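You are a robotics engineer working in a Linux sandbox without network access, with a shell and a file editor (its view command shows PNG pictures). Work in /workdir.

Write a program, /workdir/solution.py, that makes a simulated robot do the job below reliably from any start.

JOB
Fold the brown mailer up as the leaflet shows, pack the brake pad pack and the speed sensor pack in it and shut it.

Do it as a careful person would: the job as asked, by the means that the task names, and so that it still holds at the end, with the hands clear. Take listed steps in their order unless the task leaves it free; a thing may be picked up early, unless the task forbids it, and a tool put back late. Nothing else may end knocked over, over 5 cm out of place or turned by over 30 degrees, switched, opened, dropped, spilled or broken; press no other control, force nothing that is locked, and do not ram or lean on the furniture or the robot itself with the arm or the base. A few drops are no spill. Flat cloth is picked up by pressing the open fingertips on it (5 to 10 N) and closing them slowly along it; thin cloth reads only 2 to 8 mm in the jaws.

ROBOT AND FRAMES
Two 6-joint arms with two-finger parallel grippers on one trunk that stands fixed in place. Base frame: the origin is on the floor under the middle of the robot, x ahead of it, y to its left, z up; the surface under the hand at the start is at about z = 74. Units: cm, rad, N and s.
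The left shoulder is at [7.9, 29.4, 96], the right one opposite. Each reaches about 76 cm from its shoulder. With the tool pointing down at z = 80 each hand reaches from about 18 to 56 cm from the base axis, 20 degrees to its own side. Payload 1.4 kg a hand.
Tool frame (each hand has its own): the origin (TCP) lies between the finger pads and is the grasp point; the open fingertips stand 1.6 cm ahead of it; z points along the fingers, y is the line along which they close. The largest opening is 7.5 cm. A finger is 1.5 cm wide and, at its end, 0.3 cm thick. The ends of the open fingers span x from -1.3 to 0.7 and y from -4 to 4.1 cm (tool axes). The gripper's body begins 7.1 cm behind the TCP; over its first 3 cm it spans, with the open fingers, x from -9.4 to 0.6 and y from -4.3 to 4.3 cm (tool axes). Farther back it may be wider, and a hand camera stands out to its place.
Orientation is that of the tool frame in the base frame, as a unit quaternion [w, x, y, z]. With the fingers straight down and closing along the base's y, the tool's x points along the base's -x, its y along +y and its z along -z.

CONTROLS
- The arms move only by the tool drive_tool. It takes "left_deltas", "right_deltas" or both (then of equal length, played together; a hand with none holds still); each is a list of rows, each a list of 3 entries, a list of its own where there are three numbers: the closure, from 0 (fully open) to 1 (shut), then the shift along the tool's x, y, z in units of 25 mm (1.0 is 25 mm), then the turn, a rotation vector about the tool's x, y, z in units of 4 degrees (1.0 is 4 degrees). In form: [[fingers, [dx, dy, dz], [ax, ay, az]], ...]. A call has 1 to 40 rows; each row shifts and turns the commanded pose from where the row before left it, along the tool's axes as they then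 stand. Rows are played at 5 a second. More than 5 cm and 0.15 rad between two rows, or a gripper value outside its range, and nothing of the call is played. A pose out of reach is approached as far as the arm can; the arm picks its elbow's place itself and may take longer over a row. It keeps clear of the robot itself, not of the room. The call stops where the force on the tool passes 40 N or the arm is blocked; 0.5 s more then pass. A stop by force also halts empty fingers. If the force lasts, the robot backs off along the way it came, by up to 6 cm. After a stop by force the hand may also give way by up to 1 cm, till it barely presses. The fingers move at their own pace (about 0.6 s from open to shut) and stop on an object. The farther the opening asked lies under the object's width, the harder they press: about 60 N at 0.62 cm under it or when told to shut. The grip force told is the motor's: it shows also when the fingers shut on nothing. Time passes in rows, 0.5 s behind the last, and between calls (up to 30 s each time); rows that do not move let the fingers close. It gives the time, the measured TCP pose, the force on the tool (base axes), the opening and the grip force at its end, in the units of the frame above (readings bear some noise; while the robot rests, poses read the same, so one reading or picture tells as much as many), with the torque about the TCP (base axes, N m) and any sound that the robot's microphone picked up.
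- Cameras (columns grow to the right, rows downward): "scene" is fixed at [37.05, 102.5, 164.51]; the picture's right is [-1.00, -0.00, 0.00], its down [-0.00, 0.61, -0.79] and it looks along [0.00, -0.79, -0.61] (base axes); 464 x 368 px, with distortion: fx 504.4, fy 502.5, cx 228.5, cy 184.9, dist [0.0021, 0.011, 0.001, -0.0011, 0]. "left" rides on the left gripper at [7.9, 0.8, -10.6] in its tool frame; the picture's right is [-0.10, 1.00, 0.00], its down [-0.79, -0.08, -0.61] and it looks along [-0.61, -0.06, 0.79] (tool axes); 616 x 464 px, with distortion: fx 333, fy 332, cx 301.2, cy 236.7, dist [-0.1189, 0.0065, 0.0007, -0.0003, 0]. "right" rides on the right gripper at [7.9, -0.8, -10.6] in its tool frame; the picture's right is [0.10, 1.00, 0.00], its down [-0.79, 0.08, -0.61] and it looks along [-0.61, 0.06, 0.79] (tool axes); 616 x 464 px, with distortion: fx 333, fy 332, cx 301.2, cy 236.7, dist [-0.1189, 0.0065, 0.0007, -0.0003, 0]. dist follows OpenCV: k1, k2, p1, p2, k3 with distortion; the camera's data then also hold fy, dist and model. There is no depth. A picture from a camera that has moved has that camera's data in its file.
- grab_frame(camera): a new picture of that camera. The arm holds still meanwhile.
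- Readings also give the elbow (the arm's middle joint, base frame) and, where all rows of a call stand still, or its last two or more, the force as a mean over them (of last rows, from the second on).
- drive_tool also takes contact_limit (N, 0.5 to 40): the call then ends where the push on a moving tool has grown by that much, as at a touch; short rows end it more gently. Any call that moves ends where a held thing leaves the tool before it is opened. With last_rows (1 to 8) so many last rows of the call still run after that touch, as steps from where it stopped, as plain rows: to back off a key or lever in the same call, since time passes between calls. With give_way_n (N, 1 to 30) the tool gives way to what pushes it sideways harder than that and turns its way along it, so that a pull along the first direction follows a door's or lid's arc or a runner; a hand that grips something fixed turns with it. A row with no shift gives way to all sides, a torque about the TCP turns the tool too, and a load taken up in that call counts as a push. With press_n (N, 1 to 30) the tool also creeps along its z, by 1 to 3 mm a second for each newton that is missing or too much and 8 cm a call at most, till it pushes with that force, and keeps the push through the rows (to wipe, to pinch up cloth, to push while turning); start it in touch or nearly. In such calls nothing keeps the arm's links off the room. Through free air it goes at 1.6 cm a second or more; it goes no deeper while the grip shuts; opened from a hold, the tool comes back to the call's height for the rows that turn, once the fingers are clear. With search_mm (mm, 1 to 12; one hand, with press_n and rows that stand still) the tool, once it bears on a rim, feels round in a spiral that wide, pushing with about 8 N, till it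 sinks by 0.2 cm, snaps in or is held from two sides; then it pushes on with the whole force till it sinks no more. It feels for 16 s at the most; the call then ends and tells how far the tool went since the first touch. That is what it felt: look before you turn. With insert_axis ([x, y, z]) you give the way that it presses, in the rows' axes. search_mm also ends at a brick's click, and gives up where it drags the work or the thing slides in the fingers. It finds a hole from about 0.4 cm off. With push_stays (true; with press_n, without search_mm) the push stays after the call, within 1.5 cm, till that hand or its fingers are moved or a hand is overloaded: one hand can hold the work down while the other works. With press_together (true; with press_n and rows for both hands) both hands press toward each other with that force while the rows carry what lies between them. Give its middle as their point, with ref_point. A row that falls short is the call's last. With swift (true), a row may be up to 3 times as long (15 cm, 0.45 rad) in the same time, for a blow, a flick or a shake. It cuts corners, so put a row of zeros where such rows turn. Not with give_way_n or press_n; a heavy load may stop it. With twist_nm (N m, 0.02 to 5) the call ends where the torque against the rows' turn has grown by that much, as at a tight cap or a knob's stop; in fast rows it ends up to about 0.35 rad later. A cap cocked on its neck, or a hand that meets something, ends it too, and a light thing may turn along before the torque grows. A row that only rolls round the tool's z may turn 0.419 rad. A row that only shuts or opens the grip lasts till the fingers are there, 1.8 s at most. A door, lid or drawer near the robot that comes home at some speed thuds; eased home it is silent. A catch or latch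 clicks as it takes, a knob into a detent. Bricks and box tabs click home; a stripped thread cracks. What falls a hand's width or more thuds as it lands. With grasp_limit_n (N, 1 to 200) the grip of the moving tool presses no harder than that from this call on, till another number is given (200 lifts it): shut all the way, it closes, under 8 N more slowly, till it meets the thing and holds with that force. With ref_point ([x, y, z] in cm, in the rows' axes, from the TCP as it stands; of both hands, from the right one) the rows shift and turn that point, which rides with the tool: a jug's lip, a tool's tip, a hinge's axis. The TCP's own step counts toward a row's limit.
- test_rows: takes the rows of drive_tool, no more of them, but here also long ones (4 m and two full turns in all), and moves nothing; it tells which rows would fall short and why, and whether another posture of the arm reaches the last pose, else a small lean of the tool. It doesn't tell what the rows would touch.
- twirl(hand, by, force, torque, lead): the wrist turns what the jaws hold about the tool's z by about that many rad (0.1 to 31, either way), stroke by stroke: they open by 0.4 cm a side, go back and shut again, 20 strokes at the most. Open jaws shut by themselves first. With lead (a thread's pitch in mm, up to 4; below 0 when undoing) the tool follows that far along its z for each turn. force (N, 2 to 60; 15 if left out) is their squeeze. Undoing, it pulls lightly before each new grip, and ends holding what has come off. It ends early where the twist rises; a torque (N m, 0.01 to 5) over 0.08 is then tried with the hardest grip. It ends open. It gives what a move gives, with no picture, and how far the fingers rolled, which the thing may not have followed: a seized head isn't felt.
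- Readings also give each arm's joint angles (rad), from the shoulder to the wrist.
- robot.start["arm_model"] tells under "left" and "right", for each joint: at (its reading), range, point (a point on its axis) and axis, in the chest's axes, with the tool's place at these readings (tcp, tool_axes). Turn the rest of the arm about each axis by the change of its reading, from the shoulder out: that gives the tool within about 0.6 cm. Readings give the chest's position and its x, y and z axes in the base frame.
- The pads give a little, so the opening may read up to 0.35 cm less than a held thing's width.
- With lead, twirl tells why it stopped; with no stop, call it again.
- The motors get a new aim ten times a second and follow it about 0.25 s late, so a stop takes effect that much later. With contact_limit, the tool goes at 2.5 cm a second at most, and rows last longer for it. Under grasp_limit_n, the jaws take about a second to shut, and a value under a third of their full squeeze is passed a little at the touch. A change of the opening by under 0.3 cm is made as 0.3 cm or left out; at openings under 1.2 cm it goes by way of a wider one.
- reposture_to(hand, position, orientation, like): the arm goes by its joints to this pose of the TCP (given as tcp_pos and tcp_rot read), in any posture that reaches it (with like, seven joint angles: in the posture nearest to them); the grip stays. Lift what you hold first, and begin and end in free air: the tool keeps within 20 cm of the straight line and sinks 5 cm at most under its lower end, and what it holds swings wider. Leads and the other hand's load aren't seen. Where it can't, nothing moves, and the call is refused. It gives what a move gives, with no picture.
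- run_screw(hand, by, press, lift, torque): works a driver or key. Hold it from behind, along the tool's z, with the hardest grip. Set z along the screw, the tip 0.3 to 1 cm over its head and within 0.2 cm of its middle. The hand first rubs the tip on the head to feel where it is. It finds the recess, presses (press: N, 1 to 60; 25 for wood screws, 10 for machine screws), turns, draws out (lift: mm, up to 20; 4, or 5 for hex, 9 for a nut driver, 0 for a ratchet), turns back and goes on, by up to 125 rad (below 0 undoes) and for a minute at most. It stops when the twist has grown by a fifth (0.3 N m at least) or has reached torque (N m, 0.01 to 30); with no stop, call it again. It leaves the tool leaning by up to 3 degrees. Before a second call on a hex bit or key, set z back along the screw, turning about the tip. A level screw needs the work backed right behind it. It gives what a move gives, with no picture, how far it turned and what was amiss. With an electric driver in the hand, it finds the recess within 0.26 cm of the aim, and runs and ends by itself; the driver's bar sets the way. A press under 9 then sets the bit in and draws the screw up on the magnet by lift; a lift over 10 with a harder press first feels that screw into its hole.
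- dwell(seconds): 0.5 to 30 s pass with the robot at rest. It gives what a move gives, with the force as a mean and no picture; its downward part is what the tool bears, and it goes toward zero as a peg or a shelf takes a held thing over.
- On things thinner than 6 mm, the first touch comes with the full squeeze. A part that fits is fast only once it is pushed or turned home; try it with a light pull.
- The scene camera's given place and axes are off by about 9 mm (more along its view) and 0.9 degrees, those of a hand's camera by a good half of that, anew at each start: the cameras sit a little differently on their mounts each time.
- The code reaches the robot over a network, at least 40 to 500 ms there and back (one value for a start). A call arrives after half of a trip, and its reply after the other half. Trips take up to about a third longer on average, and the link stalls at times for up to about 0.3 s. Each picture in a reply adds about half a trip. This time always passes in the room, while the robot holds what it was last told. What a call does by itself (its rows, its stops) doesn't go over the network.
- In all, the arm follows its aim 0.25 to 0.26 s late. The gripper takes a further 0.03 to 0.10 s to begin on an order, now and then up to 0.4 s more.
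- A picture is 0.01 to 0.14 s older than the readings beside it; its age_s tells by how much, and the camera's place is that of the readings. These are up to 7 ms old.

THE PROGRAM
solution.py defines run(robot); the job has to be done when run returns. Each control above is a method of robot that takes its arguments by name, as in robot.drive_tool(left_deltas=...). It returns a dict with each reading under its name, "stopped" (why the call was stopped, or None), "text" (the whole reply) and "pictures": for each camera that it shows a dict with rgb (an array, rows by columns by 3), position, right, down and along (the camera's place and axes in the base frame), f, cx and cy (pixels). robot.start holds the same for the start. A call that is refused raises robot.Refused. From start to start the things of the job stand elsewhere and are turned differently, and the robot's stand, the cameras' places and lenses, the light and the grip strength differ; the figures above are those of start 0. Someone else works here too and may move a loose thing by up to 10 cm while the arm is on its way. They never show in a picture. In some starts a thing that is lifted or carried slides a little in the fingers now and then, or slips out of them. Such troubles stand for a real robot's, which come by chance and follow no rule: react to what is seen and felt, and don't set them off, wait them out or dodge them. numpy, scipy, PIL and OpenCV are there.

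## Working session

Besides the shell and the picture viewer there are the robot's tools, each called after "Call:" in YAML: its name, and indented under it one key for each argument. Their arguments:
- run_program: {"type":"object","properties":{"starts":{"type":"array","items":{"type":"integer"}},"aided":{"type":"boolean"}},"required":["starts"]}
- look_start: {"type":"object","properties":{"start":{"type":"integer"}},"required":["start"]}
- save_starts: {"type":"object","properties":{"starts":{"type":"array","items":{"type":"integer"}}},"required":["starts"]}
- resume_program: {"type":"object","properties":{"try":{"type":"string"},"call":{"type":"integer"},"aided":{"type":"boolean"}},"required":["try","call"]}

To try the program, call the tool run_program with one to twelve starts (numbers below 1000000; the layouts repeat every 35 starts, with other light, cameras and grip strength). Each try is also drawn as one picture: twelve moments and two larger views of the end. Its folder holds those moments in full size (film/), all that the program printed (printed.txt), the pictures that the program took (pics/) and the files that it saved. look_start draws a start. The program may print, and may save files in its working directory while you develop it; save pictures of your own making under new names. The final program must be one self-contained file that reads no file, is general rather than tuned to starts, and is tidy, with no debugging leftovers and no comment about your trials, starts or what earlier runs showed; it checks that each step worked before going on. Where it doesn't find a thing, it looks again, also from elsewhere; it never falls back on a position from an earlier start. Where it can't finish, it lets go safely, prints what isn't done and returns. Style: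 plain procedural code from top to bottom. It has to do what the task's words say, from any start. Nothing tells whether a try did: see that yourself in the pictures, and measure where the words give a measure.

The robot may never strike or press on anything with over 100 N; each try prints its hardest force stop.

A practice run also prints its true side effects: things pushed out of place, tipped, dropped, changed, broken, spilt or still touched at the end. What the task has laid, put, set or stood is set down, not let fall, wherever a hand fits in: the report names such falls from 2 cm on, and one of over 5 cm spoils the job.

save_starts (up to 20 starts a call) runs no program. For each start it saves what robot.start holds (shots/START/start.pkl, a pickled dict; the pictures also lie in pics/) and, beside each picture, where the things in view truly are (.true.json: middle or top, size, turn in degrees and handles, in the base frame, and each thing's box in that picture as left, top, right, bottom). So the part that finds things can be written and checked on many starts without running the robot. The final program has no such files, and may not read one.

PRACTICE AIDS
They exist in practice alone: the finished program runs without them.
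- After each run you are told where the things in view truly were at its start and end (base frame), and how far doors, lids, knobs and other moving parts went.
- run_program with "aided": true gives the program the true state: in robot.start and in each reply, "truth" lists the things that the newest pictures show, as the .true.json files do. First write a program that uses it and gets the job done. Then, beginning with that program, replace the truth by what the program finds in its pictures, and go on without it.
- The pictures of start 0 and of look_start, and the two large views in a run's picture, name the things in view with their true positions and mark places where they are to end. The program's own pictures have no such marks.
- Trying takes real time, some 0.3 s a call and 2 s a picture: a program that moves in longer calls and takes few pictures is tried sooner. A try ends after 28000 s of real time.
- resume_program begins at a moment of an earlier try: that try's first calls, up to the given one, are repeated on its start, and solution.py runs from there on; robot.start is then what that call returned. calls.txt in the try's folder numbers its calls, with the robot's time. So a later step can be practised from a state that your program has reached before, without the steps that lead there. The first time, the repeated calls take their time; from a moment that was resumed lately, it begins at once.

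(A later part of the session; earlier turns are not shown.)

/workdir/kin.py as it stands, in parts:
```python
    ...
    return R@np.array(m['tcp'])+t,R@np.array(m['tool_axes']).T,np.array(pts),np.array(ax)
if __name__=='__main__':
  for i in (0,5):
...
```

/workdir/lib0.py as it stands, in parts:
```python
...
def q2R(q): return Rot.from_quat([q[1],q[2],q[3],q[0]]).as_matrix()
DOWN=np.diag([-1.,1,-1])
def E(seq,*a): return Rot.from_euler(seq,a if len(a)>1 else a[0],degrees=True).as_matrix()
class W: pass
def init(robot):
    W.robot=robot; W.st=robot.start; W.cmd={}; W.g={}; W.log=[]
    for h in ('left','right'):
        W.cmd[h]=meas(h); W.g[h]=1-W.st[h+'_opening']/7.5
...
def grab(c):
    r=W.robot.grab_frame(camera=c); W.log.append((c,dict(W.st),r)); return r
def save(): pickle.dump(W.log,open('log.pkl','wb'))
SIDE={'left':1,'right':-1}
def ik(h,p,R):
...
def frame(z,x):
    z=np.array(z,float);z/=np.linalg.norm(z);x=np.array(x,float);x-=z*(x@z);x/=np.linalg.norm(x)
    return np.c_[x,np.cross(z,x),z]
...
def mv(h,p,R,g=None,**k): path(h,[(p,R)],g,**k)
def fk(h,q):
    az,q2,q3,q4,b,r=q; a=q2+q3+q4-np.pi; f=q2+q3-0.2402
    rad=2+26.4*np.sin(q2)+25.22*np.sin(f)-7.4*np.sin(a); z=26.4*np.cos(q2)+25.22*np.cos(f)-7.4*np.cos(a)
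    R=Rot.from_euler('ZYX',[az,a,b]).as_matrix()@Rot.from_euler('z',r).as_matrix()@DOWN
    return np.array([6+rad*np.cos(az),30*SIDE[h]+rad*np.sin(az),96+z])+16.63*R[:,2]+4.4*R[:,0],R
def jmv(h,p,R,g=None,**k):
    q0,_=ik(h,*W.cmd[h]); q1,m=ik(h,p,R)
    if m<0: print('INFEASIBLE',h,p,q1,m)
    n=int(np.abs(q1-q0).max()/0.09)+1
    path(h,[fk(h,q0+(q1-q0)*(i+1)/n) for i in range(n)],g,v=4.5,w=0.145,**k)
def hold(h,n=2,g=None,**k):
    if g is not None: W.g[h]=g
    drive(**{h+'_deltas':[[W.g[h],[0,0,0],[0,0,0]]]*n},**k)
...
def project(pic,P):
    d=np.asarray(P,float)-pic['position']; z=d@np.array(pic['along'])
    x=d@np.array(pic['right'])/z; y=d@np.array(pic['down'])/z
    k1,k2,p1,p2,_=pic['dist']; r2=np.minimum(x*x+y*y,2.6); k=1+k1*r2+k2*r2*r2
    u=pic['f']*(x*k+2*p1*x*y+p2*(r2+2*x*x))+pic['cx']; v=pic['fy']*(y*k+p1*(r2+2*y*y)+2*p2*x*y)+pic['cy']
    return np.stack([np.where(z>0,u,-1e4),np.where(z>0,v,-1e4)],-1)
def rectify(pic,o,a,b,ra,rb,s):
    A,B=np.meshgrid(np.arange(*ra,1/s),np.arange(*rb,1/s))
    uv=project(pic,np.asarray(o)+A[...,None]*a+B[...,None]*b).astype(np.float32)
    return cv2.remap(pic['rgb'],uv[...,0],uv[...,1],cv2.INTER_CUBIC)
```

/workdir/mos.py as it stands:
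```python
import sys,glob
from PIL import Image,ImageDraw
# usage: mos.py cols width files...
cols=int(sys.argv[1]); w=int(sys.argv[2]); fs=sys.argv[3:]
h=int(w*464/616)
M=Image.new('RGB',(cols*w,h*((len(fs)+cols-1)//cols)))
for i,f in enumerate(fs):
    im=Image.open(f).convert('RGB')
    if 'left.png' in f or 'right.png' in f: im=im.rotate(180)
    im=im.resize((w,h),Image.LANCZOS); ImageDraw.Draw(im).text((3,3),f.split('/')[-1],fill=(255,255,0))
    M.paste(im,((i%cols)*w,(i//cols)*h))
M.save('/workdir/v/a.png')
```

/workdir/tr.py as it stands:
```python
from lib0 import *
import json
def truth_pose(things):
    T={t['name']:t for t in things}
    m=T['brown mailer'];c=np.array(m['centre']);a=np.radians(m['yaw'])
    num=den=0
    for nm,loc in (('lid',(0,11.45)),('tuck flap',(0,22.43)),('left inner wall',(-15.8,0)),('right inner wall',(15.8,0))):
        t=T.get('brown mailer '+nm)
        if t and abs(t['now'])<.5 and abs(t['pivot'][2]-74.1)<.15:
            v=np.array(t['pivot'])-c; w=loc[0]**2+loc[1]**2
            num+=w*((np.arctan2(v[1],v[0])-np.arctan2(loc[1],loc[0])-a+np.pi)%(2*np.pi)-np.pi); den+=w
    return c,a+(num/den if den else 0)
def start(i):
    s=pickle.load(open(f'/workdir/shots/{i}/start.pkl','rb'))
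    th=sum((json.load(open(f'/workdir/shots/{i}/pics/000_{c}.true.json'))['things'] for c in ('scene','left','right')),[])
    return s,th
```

View /workdir/v/a.png

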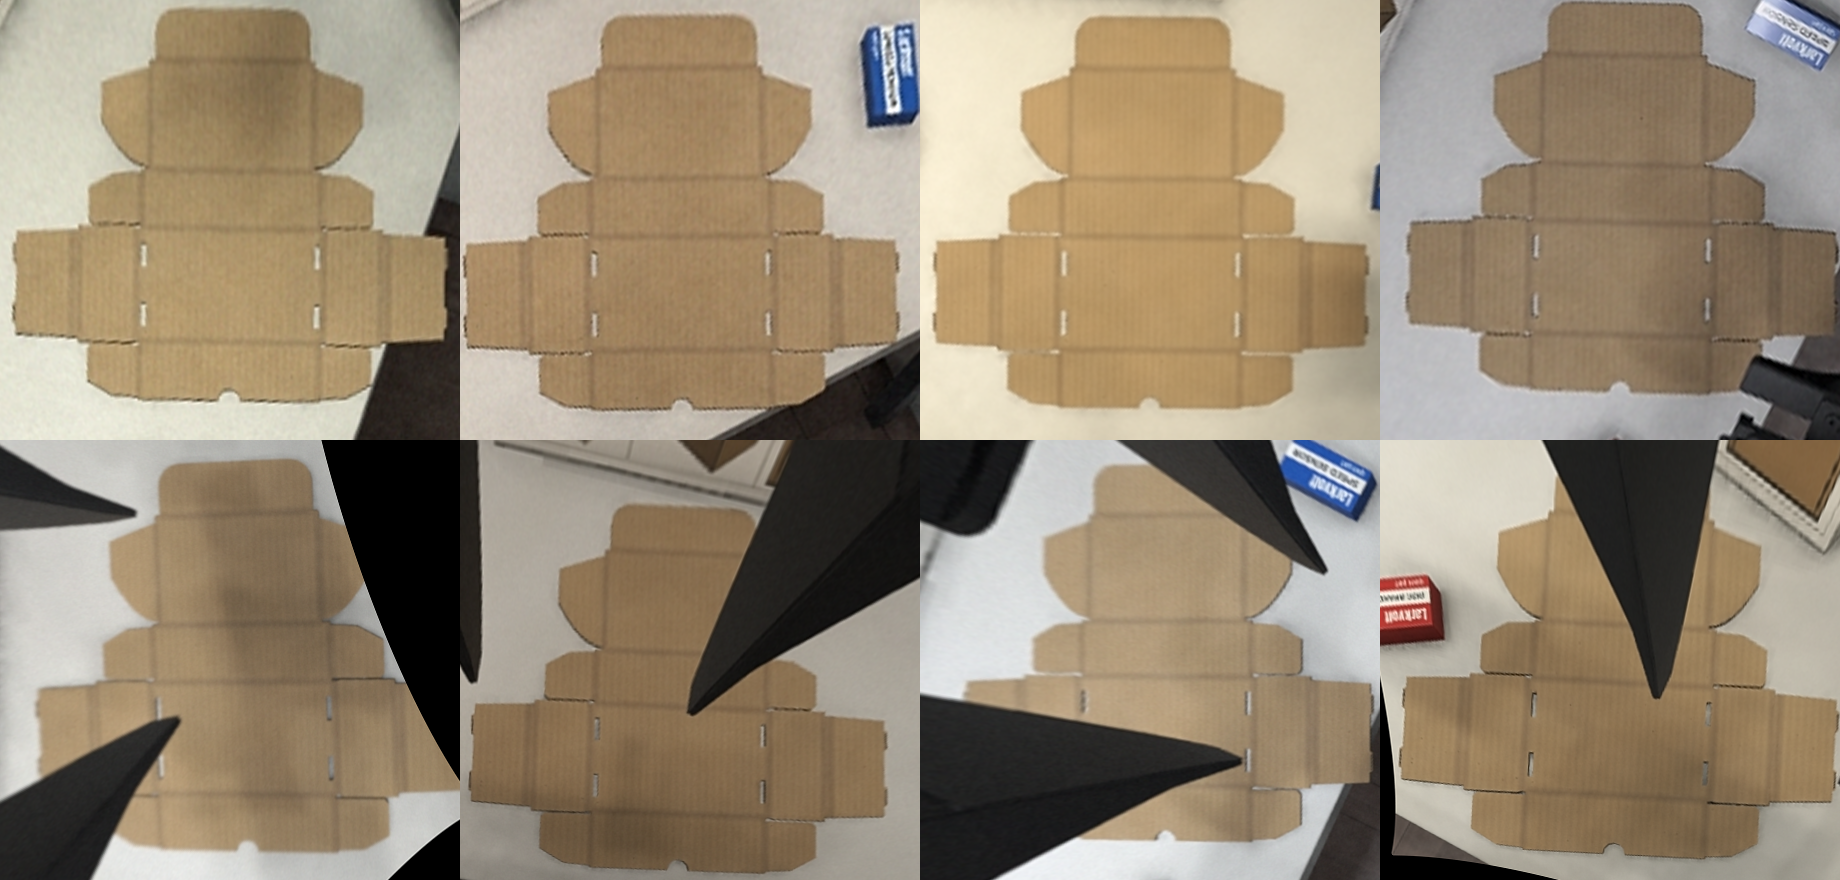

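```bash
cd /workdir; cat >> lib0.py <<'EOF'
def truth(cam='scene',show=True):
    r=grab(cam); T={t['name'].replace('brown mailer ','').replace('brown mailer','base'):t for t in r.get('truth',[])}
    ab=lambda n:''.join(w[0] for w in n.split()).upper()
    if show and 'base' in T: print('   TRUTH',T['base']['centre'],T['base']['yaw'],T['base']['tilt'],' '.join('%s=%.0f'%(ab(n),T[n]['now']) for n in sorted(T) if abs(T[n].get('now',0))>0.5))
    return T
def setbox(c,yaw): W.c=np.array([c[0],c[1],74.0]); W.B=E('z',yaw)
def P(x,y,z): return W.c+W.B@np.array([x,y,z],float)
def F(z,x): return W.B@frame(z,x)
def tip(p,R,y=0): return (np.asarray(p)-R@np.array([0,y,1.6]),R)
EOF
cat > exp.py <<'EOF'
def run(robot):
    init(robot); setbox([40.3,8.5],168.3)
    # right hand holds the base
    R=E('z',45)@E('y',-25)@DOWN
    jmv('right',*tip(P(2,1,6),R),1)
    for z in (2,1,.5,0,-.5,-1): mv('right',*tip(P(2,1,z),R))
    # left lifts front wall
    R=F([0,np.sin(.5),-np.cos(.5)],[1,0,0])
    print(ik('left',*tip(P(3,-14,5),R)))
    jmv('left',*tip(P(4,-14,5),R),1)
    for z in (2,1,.5,0,-.5): mv('left',*tip(P(4,-14,z),R))
    truth(); grab('left')
    for y in (-13,-12,-11.5,-11,-10.5): mv('left',*tip(P(4,y,-.3),R))
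    truth(); grab('left')
    for a in (10,20,40,60,80,100):
        r=4.8;a=np.radians(a)
        mv('left',*tip(P(4,-5.65-r*np.cos(a),r*np.sin(a)),R),v=.5); truth()
    grab('left')
    mv('left',*tip(P(4,-14,8),R)); truth()
    robot.dwell(seconds=10); truth()
    save()
EOF
cat lib0.py exp.py > solution.py
```

```text
(no output)
```

Call:
run_program:
  starts: [0]
  aided: true

```text
start 0: the program ran to its end; ended at 41 s after 39 calls; force stops 0; side effects: mailer is still touched; picture: runs/006_start0/film.png
truly, at the start (base frame, cm): brown mailer middle [40.3, 8.5, 74.1], turned 168.0 degrees; brake pad pack middle [36.1, 30.3, 74.8], turned 172.0 degrees; brown mailer inside top [40.3, 8.1, 74.3], turned 168.0 degrees; speed sensor pack middle [41.0, -34.0, 74.8], turned -33.0 degrees; brown mailer lid middle [36.9, -8.1, 74.1], turned to -0.0 degrees (shut 90.0, open 0.0); brown mailer right lid wing middle [26.8, -6.1, 74.1], turned to 0.0 degrees (shut 90.0, open 0.0); brown mailer tuck flap middle [35.3, -16.0, 74.1], turned to -0.0 degrees (shut 90.0, open 0.0); brown mailer back wall middle [38.6, 0.1, 74.1], turned to -0.0 degrees (shut 90.0, open 0.0); brown mailer right front ear middle [30.8, 19.0, 74.1], turned to -0.0 degrees (shut 90.0, open 0.0); brown mailer right back ear middle [27.4, 2.5, 74.1], turned to 0.0 degrees (shut 90.0, open 0.0); brown mailer front wall middle [42.1, 16.8, 74.1], turned to 0.0 degrees (shut 90.0, open 0.0); brown mailer left lid wing middle [47.0, -10.3, 74.1], turned to 0.0 degrees (shut 90.0, open 0.0); brown mailer right outer wall middle [28.3, 10.9, 74.1], turned to -0.0 degrees (shut 90.0, open 0.0); brown mailer right wall top middle [25.2, 11.6, 74.1], turned to -0.0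 degrees (shut 90.0, open 0.0); brown mailer right inner wall middle [22.1, 12.2, 74.1], turned to 0.0 degrees (shut 90.0, open 0.0); brown mailer left back ear middle [49.9, -2.1, 74.1], turned to 0.0 degrees (shut 90.0, open 0.0)
truly, at the end (base frame, cm): brown mailer middle [40.2, 8.0, 74.1], turned 169.0 degrees; brake pad pack middle [36.1, 30.3, 74.8], turned 172.0 degrees; brown mailer inside top [40.1, 7.6, 74.3], turned 169.0 degrees; speed sensor pack middle [41.0, -34.0, 74.8], turned -33.0 degrees; brown mailer back wall middle [38.6, -0.4, 74.1], turned to 0.0 degrees (shut 90.0, open 0.0); brown mailer front wall middle [41.8, 16.4, 74.1], turned to 0.0 degrees (shut 90.0, open 0.0); brown mailer right outer wall middle [28.1, 10.3, 74.2], turned to 0.0 degrees (shut 90.0, open 0.0); brown mailer right back ear middle [27.3, 1.9, 74.1], turned to 0.0 degrees (shut 90.0, open 0.0); brown mailer right front ear middle [30.5, 18.4, 74.1], turned to 0.0 degrees (shut 90.0, open 0.0); brown mailer right wall top middle [25.0, 10.9, 74.2], turned to -0.0 degrees (shut 90.0, open 0.0); brown mailer left outer wall middle [52.2, 5.7, 74.1], turned to 0.0 degrees (shut 90.0, open 0.0); brown mailer right inner wall middle [21.8, 11.5, 74.2], turned to -0.0 degrees (shut 90.0, open 0.0); brown mailer left back ear middle [49.9, -2.4, 74.1], turned to 0.0 degrees (shut 90.0, open 0.0); brown mailer left front ear middle [53.0, 14.1, 74.2], turned to 0.0 degrees (shut 90.0, open 0.0); brown mailer lid middle [37.0, -8.6, 74.1], turned to -0.0 degrees (shut 90.0, open 0.0); brown mailer left wall top middle [55.4, 5.1, 74.1], turned to -0.0 degrees (shut 90.0, open 0.0)
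truly, parts that move: brown mailer lid turns from 90 (shut) to 0 (open) degrees: -0 at the start, -0 to -0 on the way, -0 at the end; brown mailer right lid wing turns from 90 (shut) to 0 (open) degrees: 0 at the start, 0 to 0 on the way, 0 at the end; brown mailer tuck flap turns from 90 (shut) to 0 (open) degrees: -0 at the start, -0 to -0 on the way, -0 at the end; brown mailer back wall turns from 90 (shut) to 0 (open) degrees: -0 at the start, -0 to -0 on the way, 0 at the end; brown mailer right front ear turns from 90 (shut) to 0 (open) degrees: -0 at the start, -0 to -0 on the way, 0 at the end; brown mailer right back ear turns from 90 (shut) to 0 (open) degrees: 0 at the start, 0 to 0 on the way, 0 at the end; brown mailer front wall turns from 90 (shut) to 0 (open) degrees: 0 at the start, 0 to 0 on the way, 0 at the end; brown mailer left lid wing turns from 90 (shut) to 0 (open) degrees: 0 at the start, 0 to 0 on the way, 0 at the end
.63 1.63] rot [ 1.59 -0.07 -0.59] F [0.8, 0.7, 4.6] op 0.0  []
(array([ 0.01,  0.73,  1.63,  0.89, -0.49, -0.25]), np.float64(0.6419170029696653))
 left t 9.4 p [39.28 23.97 80.99] err [-0.1   0.2   0.59] rot [2.43 1.23 1.26] F [0.6, 0.0, 3.8] op 0.0  []
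 left t 10.5 p [39.46 23.75 78.3 ] err [ 0.08 -0.02  0.9 ] rot [1.25 0.32 0.45] F [0.8, -0.7, 2.6] op 0.0  []
 left t 11.3 p [39.66 23.79 77.27] err [0.28 0.02 0.87] rot [ 1.22 -0.01  0.54] F [0.2, -0.7, 3.6] op 0.0  []
 left t 12.1 p [39.8  23.78 76.81] err [0.42 0.01 0.91] rot [ 1.19 -0.23  0.59] F [0.4, -1.6, 3.9] op 0.0  []
 left t 13.0 p [39.83 23.82 76.32] err [0.45 0.05 0.92] rot [ 1.18 -0.37  0.51] F [0.2, -0.4, 3.2] op 0.0  []
 left t 13.8 p [39.84 23.81 75.81] err [0.46 0.04 0.91] rot [ 1.18 -0.4   0.4 ] F [-0.5, 0.0, 4.0] op 0.0  []
   TRUTH [40.3, 8.5, 74.1] 168.0 0 
 left t 15.0 p [39.71 23.55 75.7 ] err [0.54 0.76 0.6 ] rot [ 1.17 -0.49  0.07] F [5.2, 3.8, 3.0] op 0.0  []
 left t 15.9 p [39.71 23.44 75.69] err [0.74 1.63 0.59] rot [ 1.39 -0.51  0.53] F [9.4, 7.4, 6.3] op 0.0  []
 left t 16.7 p [39.68 23.12 75.7 ] err [0.81 1.8  0.6 ] rot [ 1.97 -0.57  0.53] F [8.9, 8.6, 4.9] op 0.0  []
 left t 17.5 p [39.65 22.66 75.72] err [0.88 1.83 0.62] rot [ 2.42 -0.86  0.48] F [8.6, 7.2, 4.9] op 0.0  []
 left t 18.4 p [39.66 22.27 75.69] err [0.99 1.93 0.59] rot [ 2.65 -1.    0.51] F [7.9, 6.9, 4.1] op 0.0  []
   TRUTH [40.3, 8.5, 74.1] 168.0 0 
 left t 20.0 p [38.83 20.69 75.79] err [ 0.19  0.47 -0.45] rot [ 1.19 -0.02 -0.41] F [4.9, 2.2, -3.1] op 0.0  []
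   TRUTH [40.2, 8.1, 74.2] 169.0 0 
 left t 21.2 p [38.79 20.64 75.86] err [ 0.19  0.63 -1.19] rot [ 1.2   0.12 -0.33] F [6.4, 1.7, -4.2] op 0.0  []
   TRUTH [40.2, 8.0, 74.1] 169.0 0 
 left t 22.8 p [38.88 19.73 77.32] err [ 0.45  0.53 -1.17] rot [ 0.91 -0.54 -0.27] F [7.6, 0.8, -4.6] op 0.0  []
   TRUTH [40.2, 8.0, 74.2] 169.0 0 
 left t 24.4 p [38.67 18.47 78.44] err [ 0.5   0.52 -1.12] rot [ 1.03 -0.47 -0.41] F [7.5, 0.9, -4.3] op 0.0  []
   TRUTH [40.2, 8.0, 74.2] 169.0 0 
 left t 26.1 p [38.25 16.9  79.1 ] err [ 0.4   0.49 -1.03] rot [ 1.07 -0.11 -0.38] F [9.9, 0.1, -4.0] op 0.0  []
   TRUTH [40.2, 8.0, 74.1] 169.0 0 
 left t 27.7 p [37.44 15.37 79.15] err [-0.08  0.59 -0.98] rot [ 1.21  1.32 -0.28] F [9.2, 0.4, -3.3] op 0.0  []
   TRUTH [40.2, 8.0, 74.1] 169.0 0 
 left t 29.5 p [39.3  23.56 82.28] err [-0.08 -0.21 -1.12] rot [0.62 0.95 1.26] F [-1.7, -1.2, -3.6] op 0.0  []
   TRUTH [40.2, 8.0, 74.1] 169.0 0 
   TRUTH [40.2, 8.0, 74.1] 169.0 0
```

```bash
cd /workdir; d=$(ls -d runs/* | tail -1); head -16 $d/printed.txt; python3 mos.py 3 616 $(ls $d/pics/*left.png | tail -3) $(ls $d/pics/*scene.png | sed -n '3p;6p;10p')
```

```text
 right t 2.4 p [37.4   7.52 82.86] err [-0.26  0.07  1.41] rot [ 1.15  0.94 -1.11] F [-0.3, 0.7, 3.8] op 0.0  []
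 right t 3.4 p [37.48  7.52 78.7 ] err [-0.18  0.07  1.25] rot [ 0.74  0.75 -0.62] F [1.6, 1.1, 4.2] op 0.0  []
 right t 4.3 p [37.84  7.92 78.08] err [0.18 0.47 1.63] rot [ 1.53  0.05 -0.62] F [1.2, 0.9, 4.3] op 0.0  []
 right t 5.1 p [37.87  7.99 77.55] err [0.21 0.54 1.6 ] rot [ 1.58 -0.05 -0.63] F [0.0, 0.0, 4.1] op 0.0  []
 right t 6.0 p [37.96  8.02 77.08] err [0.3  0.57 1.63] rot [ 1.58 -0.05 -0.63] F [0.4, 0.7, 3.8] op 0.0  []
 right t 6.8 p [37.97  8.07 76.65] err [0.31 0.62 1.7 ] rot [ 1.73 -0.13 -0.58] F [0.1, -0.6, 4.3] op 0.0  []
 right t 7.6 p [37.99  8.08 76.08] err [0.33 0.63 1.63] rot [ 1.59 -0.07 -0.59] F [0.8, 0.7, 4.6] op 0.0  []
(array([ 0.01,  0.73,  1.63,  0.89, -0.49, -0.25]), np.float64(0.6419170029696653))
 left t 9.4 p [39.28 23.97 80.99] err [-0.1   0.2   0.59] rot [2.43 1.23 1.26] F [0.6, 0.0, 3.8] op 0.0  []
 left t 10.5 p [39.46 23.75 78.3 ] err [ 0.08 -0.02  0.9 ] rot [1.25 0.32 0.45] F [0.8, -0.7, 2.6] op 0.0  []
 left t 11.3 p [39.66 23.79 77.27] err [0.28 0.02 0.87] rot [ 1.22 -0.01  0.54] F [0.2, -0.7, 3.6] op 0.0  []
 left t 12.1 p [39.8  23.78 76.81] err [0.42 0.01 0.91] rot [ 1.19 -0.23  0.59] F [0.4, -1.6, 3.9] op 0.0  []
 left t 13.0 p [39.83 23.82 76.32] err [0.45 0.05 0.92] rot [ 1.18 -0.37  0.51] F [0.2, -0.4, 3.2] op 0.0  []
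 left t 13.8 p [39.84 23.81 75.81] err [0.46 0.04 0.91] rot [ 1.18 -0.4   0.4 ] F [-0.5, 0.0, 4.0] op 0.0  []
   TRUTH [40.3, 8.5, 74.1] 168.0 0 
 left t 15.0 p [39.71 23.55 75.7 ] err [0.54 0.76 0.6 ] rot [ 1.17 -0.49  0.07] F [5.2, 3.8, 3.0] op 0.0  []
```

View /workdir/v/a.png

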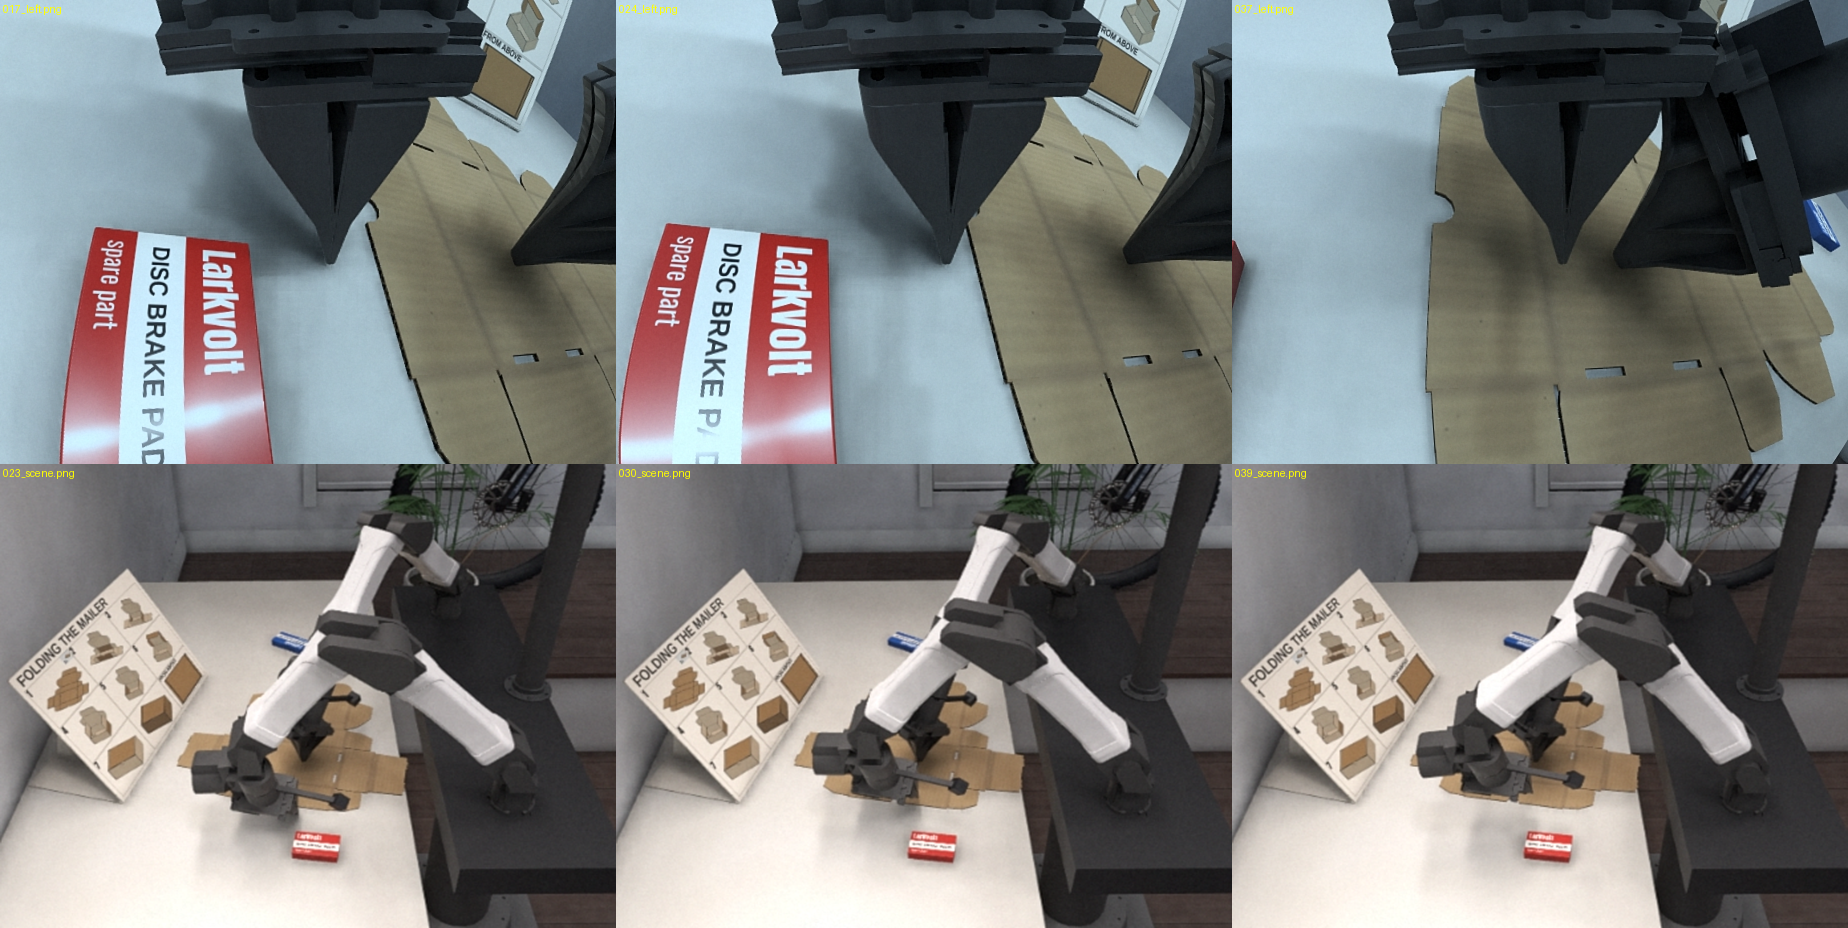

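```bash
cd /workdir; cat > exp.py <<'EOF'
def run(robot):
    init(robot); T={t['name']:t for t in robot.start['truth']}; m=T['brown mailer']; setbox(m['centre'],m['yaw'])
    rng=np.random.default_rng(1); data=[]
    t0=time.time()
    for h in ('left','right'):
        o='right' if h=='left' else 'left'
        jmv(o,[26,42*SIDE[o],98],DOWN,1)
        for i in range(14):
            while True:
                p=P(0,5,0)+[rng.uniform(-12,6),rng.uniform(-8,14)*SIDE[h],rng.uniform(8,20)]
                R=E('x',-SIDE[h]*rng.uniform(-20,40))@E('y',rng.uniform(-30,15))@E('z',rng.uniform(-80,80)-30*SIDE[h])@DOWN
                if ik(h,p,R)[1]>.12: break
            jmv(h,p,R,1); data.append((h,W.cmd[h],dict(W.st))); grab(h)
            for k in range(2):
                q=ik(h,p,R)[0]+rng.uniform(-.06,.06,6)
                mv(h,*fk(h,q)); data.append((h,W.cmd[h],dict(W.st)))
            hold(h,2); data.append((h,W.cmd[h],dict(W.st))); grab(h)
    pickle.dump(data,open('data.pkl','wb')); save()
    print('real',time.time()-t0)
EOF
cat lib0.py exp.py | sed 's/^    print(tag,h.*/    pass/' > solution.py
```

```text
(no output)
```

Call:
run_program:
  starts: [0,10]
  aided: true

```text
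start 0: the program ran to its end; ended at 194 s after 170 calls; force stops 0; side effects: none; picture: runs/007_start0/film.png
truly, at the start (base frame, cm): brown mailer middle [40.3, 8.5, 74.1], turned 168.0 degrees; brake pad pack middle [36.1, 30.3, 74.8], turned 172.0 degrees; brown mailer inside top [40.3, 8.1, 74.3], turned 168.0 degrees; speed sensor pack middle [41.0, -34.0, 74.8], turned -33.0 degrees; brown mailer lid middle [36.9, -8.1, 74.1], turned to -0.0 degrees (shut 90.0, open 0.0); brown mailer right lid wing middle [26.8, -6.1, 74.1], turned to 0.0 degrees (shut 90.0, open 0.0); brown mailer tuck flap middle [35.3, -16.0, 74.1], turned to -0.0 degrees (shut 90.0, open 0.0); brown mailer back wall middle [38.6, 0.1, 74.1], turned to -0.0 degrees (shut 90.0, open 0.0); brown mailer right front ear middle [30.8, 19.0, 74.1], turned to -0.0 degrees (shut 90.0, open 0.0); brown mailer right back ear middle [27.4, 2.5, 74.1], turned to 0.0 degrees (shut 90.0, open 0.0); brown mailer front wall middle [42.1, 16.8, 74.1], turned to 0.0 degrees (shut 90.0, open 0.0); brown mailer left lid wing middle [47.0, -10.3, 74.1], turned to 0.0 degrees (shut 90.0, open 0.0); brown mailer right outer wall middle [28.3, 10.9, 74.1], turned to -0.0 degrees (shut 90.0, open 0.0); brown mailer right wall top middle [25.2, 11.6, 74.1], turned to -0.0 degrees (shut 90.0, open 0.0); brown mailer right inner wall middle [22.1, 12.2, 74.1], turned to 0.0 degrees (shut 90.0, open 0.0); brown mailer left back ear middle [49.9, -2.1, 74.1], turned to 0.0 degrees (shut 90.0, open 0.0)
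truly, at the end (base frame, cm): brown mailer middle [40.3, 8.5, 74.1], turned 168.0 degrees; brake pad pack middle [36.1, 30.3, 74.8], turned 172.0 degrees; brown mailer inside top [40.3, 8.1, 74.3], turned 168.0 degrees; speed sensor pack middle [41.0, -34.0, 74.8], turned -33.0 degrees; brown mailer right back ear middle [27.4, 2.5, 74.1], turned to 0.0 degrees (shut 90.0, open 0.0); brown mailer right lid wing middle [26.8, -6.1, 74.1], turned to 0.0 degrees (shut 90.0, open 0.0); brown mailer back wall middle [38.6, 0.1, 74.1], turned to -0.0 degrees (shut 90.0, open 0.0); brown mailer right outer wall middle [28.3, 10.9, 74.1], turned to -0.0 degrees (shut 90.0, open 0.0); brown mailer lid middle [36.9, -8.1, 74.1], turned to -0.0 degrees (shut 90.0, open 0.0); brown mailer right wall top middle [25.2, 11.6, 74.1], turned to -0.0 degrees (shut 90.0, open 0.0); brown mailer right inner wall middle [22.1, 12.2, 74.1], turned to 0.0 degrees (shut 90.0, open 0.0); brown mailer tuck flap middle [35.3, -16.0, 74.1], turned to -0.0 degrees (shut 90.0, open 0.0); brown mailer right front ear middle [30.8, 19.0, 74.1], turned to -0.0 degrees (shut 90.0, open 0.0); brown mailer left lid wing middle [47.0, -10.3, 74.1], turned to 0.0 degrees (shut 90.0, open 0.0); brown mailer left back ear middle [49.9, -2.1, 74.1], turned to 0.0 degrees (shut 90.0, open 0.0); brown mailer front wall middle [42.1, 16.8, 74.1], turned to 0.0 degrees (shut 90.0, open 0.0)
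truly, parts that move: brown mailer lid turns from 90 (shut) to 0 (open) degrees: -0 at the start, -0 to -0 on the way, -0 at the end; brown mailer right lid wing turns from 90 (shut) to 0 (open) degrees: 0 at the start, 0 to 0 on the way, 0 at the end; brown mailer tuck flap turns from 90 (shut) to 0 (open) degrees: -0 at the start, -0 to -0 on the way, -0 at the end; brown mailer back wall turns from 90 (shut) to 0 (open) degrees: -0 at the start, -0 to -0 on the way, -0 at the end; brown mailer right front ear turns from 90 (shut) to 0 (open) degrees: -0 at the start, -0 to -0 on the way, -0 at the end; brown mailer right back ear turns from 90 (shut) to 0 (open) degrees: 0 at the start, 0 to 0 on the way, 0 at the end; brown mailer front wall turns from 90 (shut) to 0 (open) degrees: 0 at the start, 0 to 0 on the way, 0 at the end; brown mailer left lid wing turns from 90 (shut) to 0 (open) degrees: 0 at the start, 0 to 0 on the way, 0 at the end
real 81.13105607032776

start 10: the program ran to its end; ended at 176 s after 170 calls; force stops 0; side effects: none; picture: runs/007_start10/film.png
truly, at the start (base frame, cm): brown mailer middle [35.9, -4.0, 74.1], turned -82.0 degrees; brake pad pack middle [31.2, 25.1, 74.8], turned 37.0 degrees; brown mailer inside top [36.3, -4.0, 74.3], turned -82.0 degrees; speed sensor pack middle [54.0, -39.9, 74.8], turned -1.0 degrees; brown mailer left front ear middle [25.9, 6.1, 74.1], turned to -0.0 degrees (shut 90.0, open 0.0); brown mailer left wall top middle [33.6, 11.3, 74.1], turned to 0.0 degrees (shut 90.0, open 0.0); brown mailer left outer wall middle [34.1, 8.1, 74.1], turned to -0.0 degrees (shut 90.0, open 0.0); brown mailer left inner wall middle [33.1, 14.4, 74.1], turned to 0.0 degrees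 (shut 90.0, open 0.0); brown mailer front wall middle [27.4, -5.3, 74.1], turned to 0.0 degrees (shut 90.0, open 0.0); brown mailer left back ear middle [42.5, 8.6, 74.1], turned to 0.0 degrees (shut 90.0, open 0.0); brown mailer back wall middle [44.4, -2.8, 74.1], turned to -0.0 degrees (shut 90.0, open 0.0); brown mailer right front ear middle [29.2, -16.6, 74.1], turned to -0.0 degrees (shut 90.0, open 0.0); brown mailer left lid wing middle [51.2, 8.7, 74.1], turned to 0.0 degrees (shut 90.0, open 0.0); brown mailer right outer wall middle [37.7, -16.1, 74.1], turned to -0.0 degrees (shut 90.0, open 0.0); brown mailer lid middle [52.6, -1.5, 74.1], turned to -0.0 degrees (shut 90.0, open 0.0); brown mailer right back ear middle [45.9, -14.2, 74.1], turned to 0.0 degrees (shut 90.0, open 0.0)
truly, at the end (base frame, cm): brown mailer middle [35.9, -4.0, 74.1], turned -82.0 degrees; brake pad pack middle [31.2, 25.1, 74.8], turned 37.0 degrees; brown mailer inside top [36.3, -4.0, 74.3], turned -82.0 degrees; speed sensor pack middle [54.0, -39.9, 74.8], turned -1.0 degrees; brown mailer front wall middle [27.4, -5.3, 74.1], turned to 0.0 degrees (shut 90.0, open 0.0); brown mailer right front ear middle [29.2, -16.6, 74.1], turned to -0.0 degrees (shut 90.0, open 0.0); brown mailer right outer wall middle [37.7, -16.1, 74.1], turned to -0.0 degrees (shut 90.0, open 0.0); brown mailer right wall top middle [38.2, -19.3, 74.1], turned to 0.0 degrees (shut 90.0, open 0.0); brown mailer right inner wall middle [38.6, -22.5, 74.1], turned to 0.0 degrees (shut 90.0, open 0.0); brown mailer right back ear middle [45.9, -14.2, 74.1], turned to 0.0 degrees (shut 90.0, open 0.0); brown mailer back wall middle [44.4, -2.8, 74.1], turned to -0.0 degrees (shut 90.0, open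 0.0); brown mailer left front ear middle [25.9, 6.1, 74.1], turned to -0.0 degrees (shut 90.0, open 0.0); brown mailer left outer wall middle [34.1, 8.1, 74.1], turned to -0.0 degrees (shut 90.0, open 0.0); brown mailer left back ear middle [42.5, 8.6, 74.1], turned to 0.0 degrees (shut 90.0, open 0.0); brown mailer left wall top middle [33.6, 11.3, 74.1], turned to 0.0 degrees (shut 90.0, open 0.0); brown mailer right lid wing middle [54.2, -11.7, 74.1], turned to 0.0 degrees (shut 90.0, open 0.0)
truly, parts that move: brown mailer left front ear turns from 90 (shut) to 0 (open) degrees: -0 at the start, -0 to -0 on the way, -0 at the end; brown mailer left wall top turns from 90 (shut) to 0 (open) degrees: 0 at the start, 0 to 0 on the way, 0 at the end; brown mailer left outer wall turns from 90 (shut) to 0 (open) degrees: -0 at the start, -0 to -0 on the way, -0 at the end; brown mailer left inner wall turns from 90 (shut) to 0 (open) degrees: 0 at the start, 0 to 0 on the way, 0 at the end; brown mailer front wall turns from 90 (shut) to 0 (open) degrees: 0 at the start, 0 to 0 on the way, 0 at the end; brown mailer left back ear turns from 90 (shut) to 0 (open) degrees: 0 at the start, 0 to 0 on the way, 0 at the end; brown mailer back wall turns from 90 (shut) to 0 (open) degrees: -0 at the start, -0 to -0 on the way, -0 at the end; brown mailer right front ear turns from 90 (shut) to 0 (open) degrees: -0 at the start, -0 to -0 on the way, -0 at the end
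real 74.75940108299255
```

```bash
cd /workdir; ls runs; python3 -c "
from lib0 import *
import glob
for f in sorted(glob.glob('runs/*/data.pkl')):
  D=pickle.load(open(f,'rb'))
  for H in SIDE:
    print(f,H);prev=None;rows=[]
    for h,c,st in D:
        if h!=H: continue
        qc=ik(h,*c)[0];qm=ik(h,st[h+'_tcp_pos'],q2R(st[h+'_tcp_rot']))[0]
        j=st[h+'_joint angles'];s=SIDE[h];qj=np.array([-s*j[0],j[1],j[3],j[4],s*(j[5]-np.pi/2),s*j[6]])
        if prev is not None: rows.append(np.r_[(qj-prev)*1000,(qc-qj)*1000,(qm-qj)*1000])
        prev=qj
    rows=np.array(rows)
    if H=='left' and 'start0' in f: print(rows[:24,:12].round().astype(int))
    print('ikres',rows[:,12:].mean(0),rows[:,12:].std(0))
    for k in range(6):
        p=rows[rows[:,k]>5,6+k];n=rows[rows[:,k]<-5,6+k];print(k,'pos %.1f %.1f neg %.1f %.1f'%(p.mean(),p.std(),n.mean(),n.std()))
"
```

```text
002_start0
003_start0
004_start0
005_start0
006_start0
007_start0
007_start10
runs/007_start0/data.pkl left
[[   40   -18    14   -75    -3    -7     7   -21     7   -24     6   -16]
 [  -44     6     0     0   -47   -16    -8    18   -23    27   -22   -16]
 [   -2     1     0     0    -5    -2    -6    17   -23    27   -17   -14]
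 [ -586   140  -658   902   689  1894    -7    22   -15    26    18    36]
 [   45    35    -4    11    -2    70     3    14    -6   -12   -20    22]
 [  -40   -26     0    21    12     5   -10   -33     4    27    22    11]
 [    0    -4     0    10     7     0   -10   -29     4    17    15    11]
 [    4    86    11    84    58  -363     0    21    16    21    17   -24]
 [    7    -2    38     4     5   -14     4    -6    19    18    13    20]
 [  -39    40     2    21    -8     7   -10    21    -2    31   -17    19]
 [   -2     2     0     3    -2     4    -8    19    -2    28   -15    15]
 [  107     3  -156  -290  -690 -1126     6     0   -18   -25   -27   -36]
 [  -12   -33    -5     0    -5   -44    -9   -27     5     2    19   -18]
 [   -7    35    11     6   -38    -3    -9    14    13    25   -26     9]
 [    0     2     1     1    -9     0    -9    12    12    24   -17     9]
 [  232   213  -349   407   567  -908     6    23   -24    30    26   -34]
 [   42    -2     2     3     9   -35     4   -27    13   -13     2   -21]
 [   -6     0    -9   -13    -2    -2    -7   -14   -30   -20   -10    -6]
 [    0     0    -3    -2     0     0    -7   -14   -27   -18   -10    -6]
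 [  -92  -473   885  -653  -340   695    -4   -35    19   -40   -24    24]
 [   31     0    49   -38    -7    11     9   -19     7   -21   -11   -24]
 [   14   -37   -51   -32   -25    29    11   -29    -9   -21   -21    15]
 [    0     0     0     0    -1     7    11   -29    -9   -21   -20     8]
 [ -204   758 -1217   649   262   145    -5    34   -36    39    19    21]]
ikres [ 0.05  0.22 -0.18  0.12 -0.05 -0.17] [0.84 0.9  1.33 1.44 1.05 1.27]
0 pos 6.1 3.4 neg -4.9 3.6
1 pos 20.9 5.6 neg -29.3 7.3
2 pos 13.3 4.5 neg -20.5 11.2
3 pos 21.3 11.1 neg -25.3 13.5
4 pos 17.7 5.6 neg -21.3 7.0
5 pos 16.7 12.3 neg -21.2 11.9
runs/007_start0/data.pkl right
ikres [ 0.02 -0.07  0.16 -0.04 -0.07 -0.07] [0.72 1.1  1.92 2.09 1.04 1.11]
0 pos 5.1 2.6 neg -5.2 2.8
1 pos 23.5 4.7 neg -34.4 7.4
2 pos 17.0 12.1 neg -23.4 7.6
3 pos 22.0 12.1 neg -22.8 14.2
4 pos 19.1 7.2 neg -19.6 4.3
5 pos 18.0 10.2 neg -18.8 8.0
runs/007_start10/data.pkl left
ikres [-0.11  0.37 -0.52  0.13 -0.01  0.02] [0.62 0.94 1.73 1.64 1.07 1.13]
0 pos 7.5 3.9 neg -6.0 4.2
1 pos 23.1 11.5 neg -26.3 6.0
2 pos 7.7 5.0 neg -20.2 9.5
3 pos 20.8 14.4 neg -20.5 17.8
4 pos 20.8 10.9 neg -21.7 11.7
5 pos 20.9 8.8 neg -18.5 11.6
runs/007_start10/data.pkl right
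ikres [ 0.09  0.24 -0.33  0.18 -0.08  0.19] [0.75 0.99 1.49 1.52 1.07 1.13]
0 pos 2.7 2.4 neg -6.2 3.0
1 pos 25.6 3.0 neg -28.0 3.8
2 pos 12.3 7.0 neg -17.2 10.9
3 pos 20.8 10.6 neg -27.0 8.9
4 pos 17.8 13.3 neg -19.7 4.9
5 pos 22.3 9.8 neg -16.5 15.5
```

```bash
cd /workdir; cat > fit0.py <<'EOF'
from tr import *
half=[(1.0,-11.35),(8.9,-11.35),(9.0,-11.0),(11.8,-11.0),(14.0,-9.6),(14.0,-5.95),(15.1,-5.65),(15.2,-5.3),(21.3,-5.2),(21.3,5.2),(15.2,5.3),(15.1,5.65),(14,5.95),(14,9.6),(11.8,11.0),(9,11.2),(8.3,11.7),(10.4,12.6),(12,14.3),(13,16.6),(13,20.2),(8.3,21.9),(7.7,22.5),(7.7,25.5),(7.1,26.9),(5.7,27.5),(0,27.5)]
def samples(half):
    P=[];N=[]
    for s in (1,-1):
        for a,b in zip(half[:-1],half[1:]):
            a=np.array(a)*[s,1];b=np.array(b)*[s,1];L=np.linalg.norm(b-a)
            if L<1.4: continue
            t=(b-a)/L
            for u in np.linspace(.4,L-.4,int(L/.5)): P.append(a+t*u);N.append(s*np.array([t[1],-t[0]]))
    return np.c_[P,np.full(len(P),.3)],np.c_[N,np.zeros(len(P))]
def crease():
    P=[];N=[]
    for y in (-5.65,5.65,11.45,22.43):
        for x in np.arange(-7,7.1,.7): P.append((x,y,.3));N.append((0,1,0))
    for s in (1,-1):
        for x,ys in ((8.2,(13,21)),(9,(6.5,10.5)),(9,(-10.5,-6.5)),(15.46,(-4.5,4.5))):
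            for y in np.arange(*ys,.5): P.append((s*x,y,.3));N.append((1,0,0))
    return np.array(P),np.array(N,float)
def withpose(pic,p,R):
    d=dict(pic);d['position']=p;d['right'],d['down'],d['along']=R.T;return d
def campose(pic):
    R=np.c_[pic['right'],pic['down'],pic['along']];U,_,V=np.linalg.svd(R);return np.array(pic['position']),U@V
def samp(im,uv): return cv2.remap(im,uv[...,0].astype(np.float32),uv[...,1].astype(np.float32),cv2.INTER_LINEAR,borderValue=np.nan)
def fit(pic,c,a,half=half,use_crease=False):
    B=E('z',np.degrees(a));o=np.array([c[0],c[1],74.]);p,R=campose(pic);p=B.T@(p-o);R=B.T@R;p0,R0=p,R
    im=cv2.GaussianBlur(pic['rgb'].astype(np.float32),(0,0),.7)
    lum=np.log(im.mean(2)+5);chrom=np.log(im[...,0]+8)-np.log(im[...,2]+8)
    ref=np.percentile(lum,80)
    P,N=samples(half)
    for rng in (40,25,14,8,5,4,4):
        cam=withpose(pic,p,R);uv=project(cam,P);T=np.cross([0,0,1],N)
        t=project(cam,P+.05*T)-uv;n=np.c_[t[:,1],-t[:,0]];n/=np.linalg.norm(n,axis=1)[:,None]+1e-9
        n*=np.sign(((project(cam,P+.05*N)-uv)*n).sum(1))[:,None]
        vis=((p-P)*N).sum(1)>0
        s=np.arange(-rng-3,rng+3.1,.5);g=uv[:,None]+s[None,:,None]*n[:,None]
        C=samp(chrom,g);L=samp(lum,g)
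        sc=(C[:,:-6]-C[:,6:]);sc[(L[:,6:]<ref-.9)]=0;sc=np.nan_to_num(sc);ss=s[3:-3]
        k=sc.argmax(1);ok=sc.max(1)>.2
        w=np.maximum(sc-.6*sc.max(1)[:,None],0)*(abs(np.arange(len(ss))-k[:,None])<6);off=(w*ss).sum(1)/(w.sum(1)+1e-9)
        Q=P.copy();Q[vis,2]=.1
        tgt=uv+off[:,None]*n
        if ok.sum()<25: return None
        for it in range(4):
            def res(x): return ((project(withpose(pic,p+x[:3],Rot.from_rotvec(x[3:]).as_matrix()@R),Q[ok])-tgt[ok])*n[ok]).sum(1)
            r=res(np.zeros(6));J=np.stack([(res(e*1e-4)-r)/1e-4 for e in np.eye(6)],1)
            sg=max(rng/6,.6);ww=1/(1+(r/sg)**2)/sg**2/4
            pr=np.r_[[1/1.5**2]*3,[1/.07**2]*3];x0=np.r_[p-p0,Rot.from_matrix(R@R0.T).as_rotvec()]
            H=J.T@(J*ww[:,None])+np.diag(pr);x=-np.linalg.solve(H,J.T@(ww*r)+pr*x0)
            p=p+x[:3];R=Rot.from_rotvec(x[3:]).as_matrix()@R
    return dict(cam=withpose(pic,p,R),p=B@p+o,R=B@R,n=(abs(r)<1.5).sum(),ok=ok.sum(),rms=np.median(abs(r)),H=H)
if __name__=='__main__':
    import glob
    acc=[];
    for d in ('runs/007_start0',):
        for c,st,r in pickle.load(open(d+'/log.pkl','rb')):
            cc,a=truth_pose(start(int(d.split('start')[1]))[1]);f=fit(r['pictures'][c],cc,a)
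            if f is None or f['n']<80: continue
            im=rectify(f['cam'],[0,0,.3],np.array([1.,0,0]),np.array([0,-1.,0]),(-23,23),(-29,13),40).astype(np.float32)
            m=(im.mean(2)>55);im/=np.median(im[m&(im[...,0]>im[...,2]*1.2)],axis=0)
            im[~m]=np.nan;acc.append(im.astype(np.float16));acc.append(im[:,::-1].astype(np.float16))
    print(len(acc))
    A=np.zeros((1680,920,3));n=np.zeros((1680,920,1))
    for im in acc:
        im=im[:,920:].astype(np.float32);m=~np.isnan(im[...,:1]);A+=np.nan_to_num(im);n+=m
    A=np.clip(A/np.maximum(n,1)*[130,105,70],0,255).astype(np.uint8)
    for x in range(0,23):
        cv2.line(A,(x*40,0),(x*40,1680),(255,0,0) if x%5==0 else (90,90,200),1);cv2.putText(A,str(x),(x*40,12),0,.45,(0,0,0))
    for y in range(0,42):
        cv2.line(A,(0,y*40),(920,y*40),(255,0,0) if (29-y)%5==0 else (90,90,200),1);cv2.putText(A,str(29-y),(890,y*40),0,.45,(0,0,0))
    cv2.imwrite('v/a.png',np.hstack([A[:840],A[840:]])[...,::-1])
EOF
python3 fit0.py
```

```text
110
```

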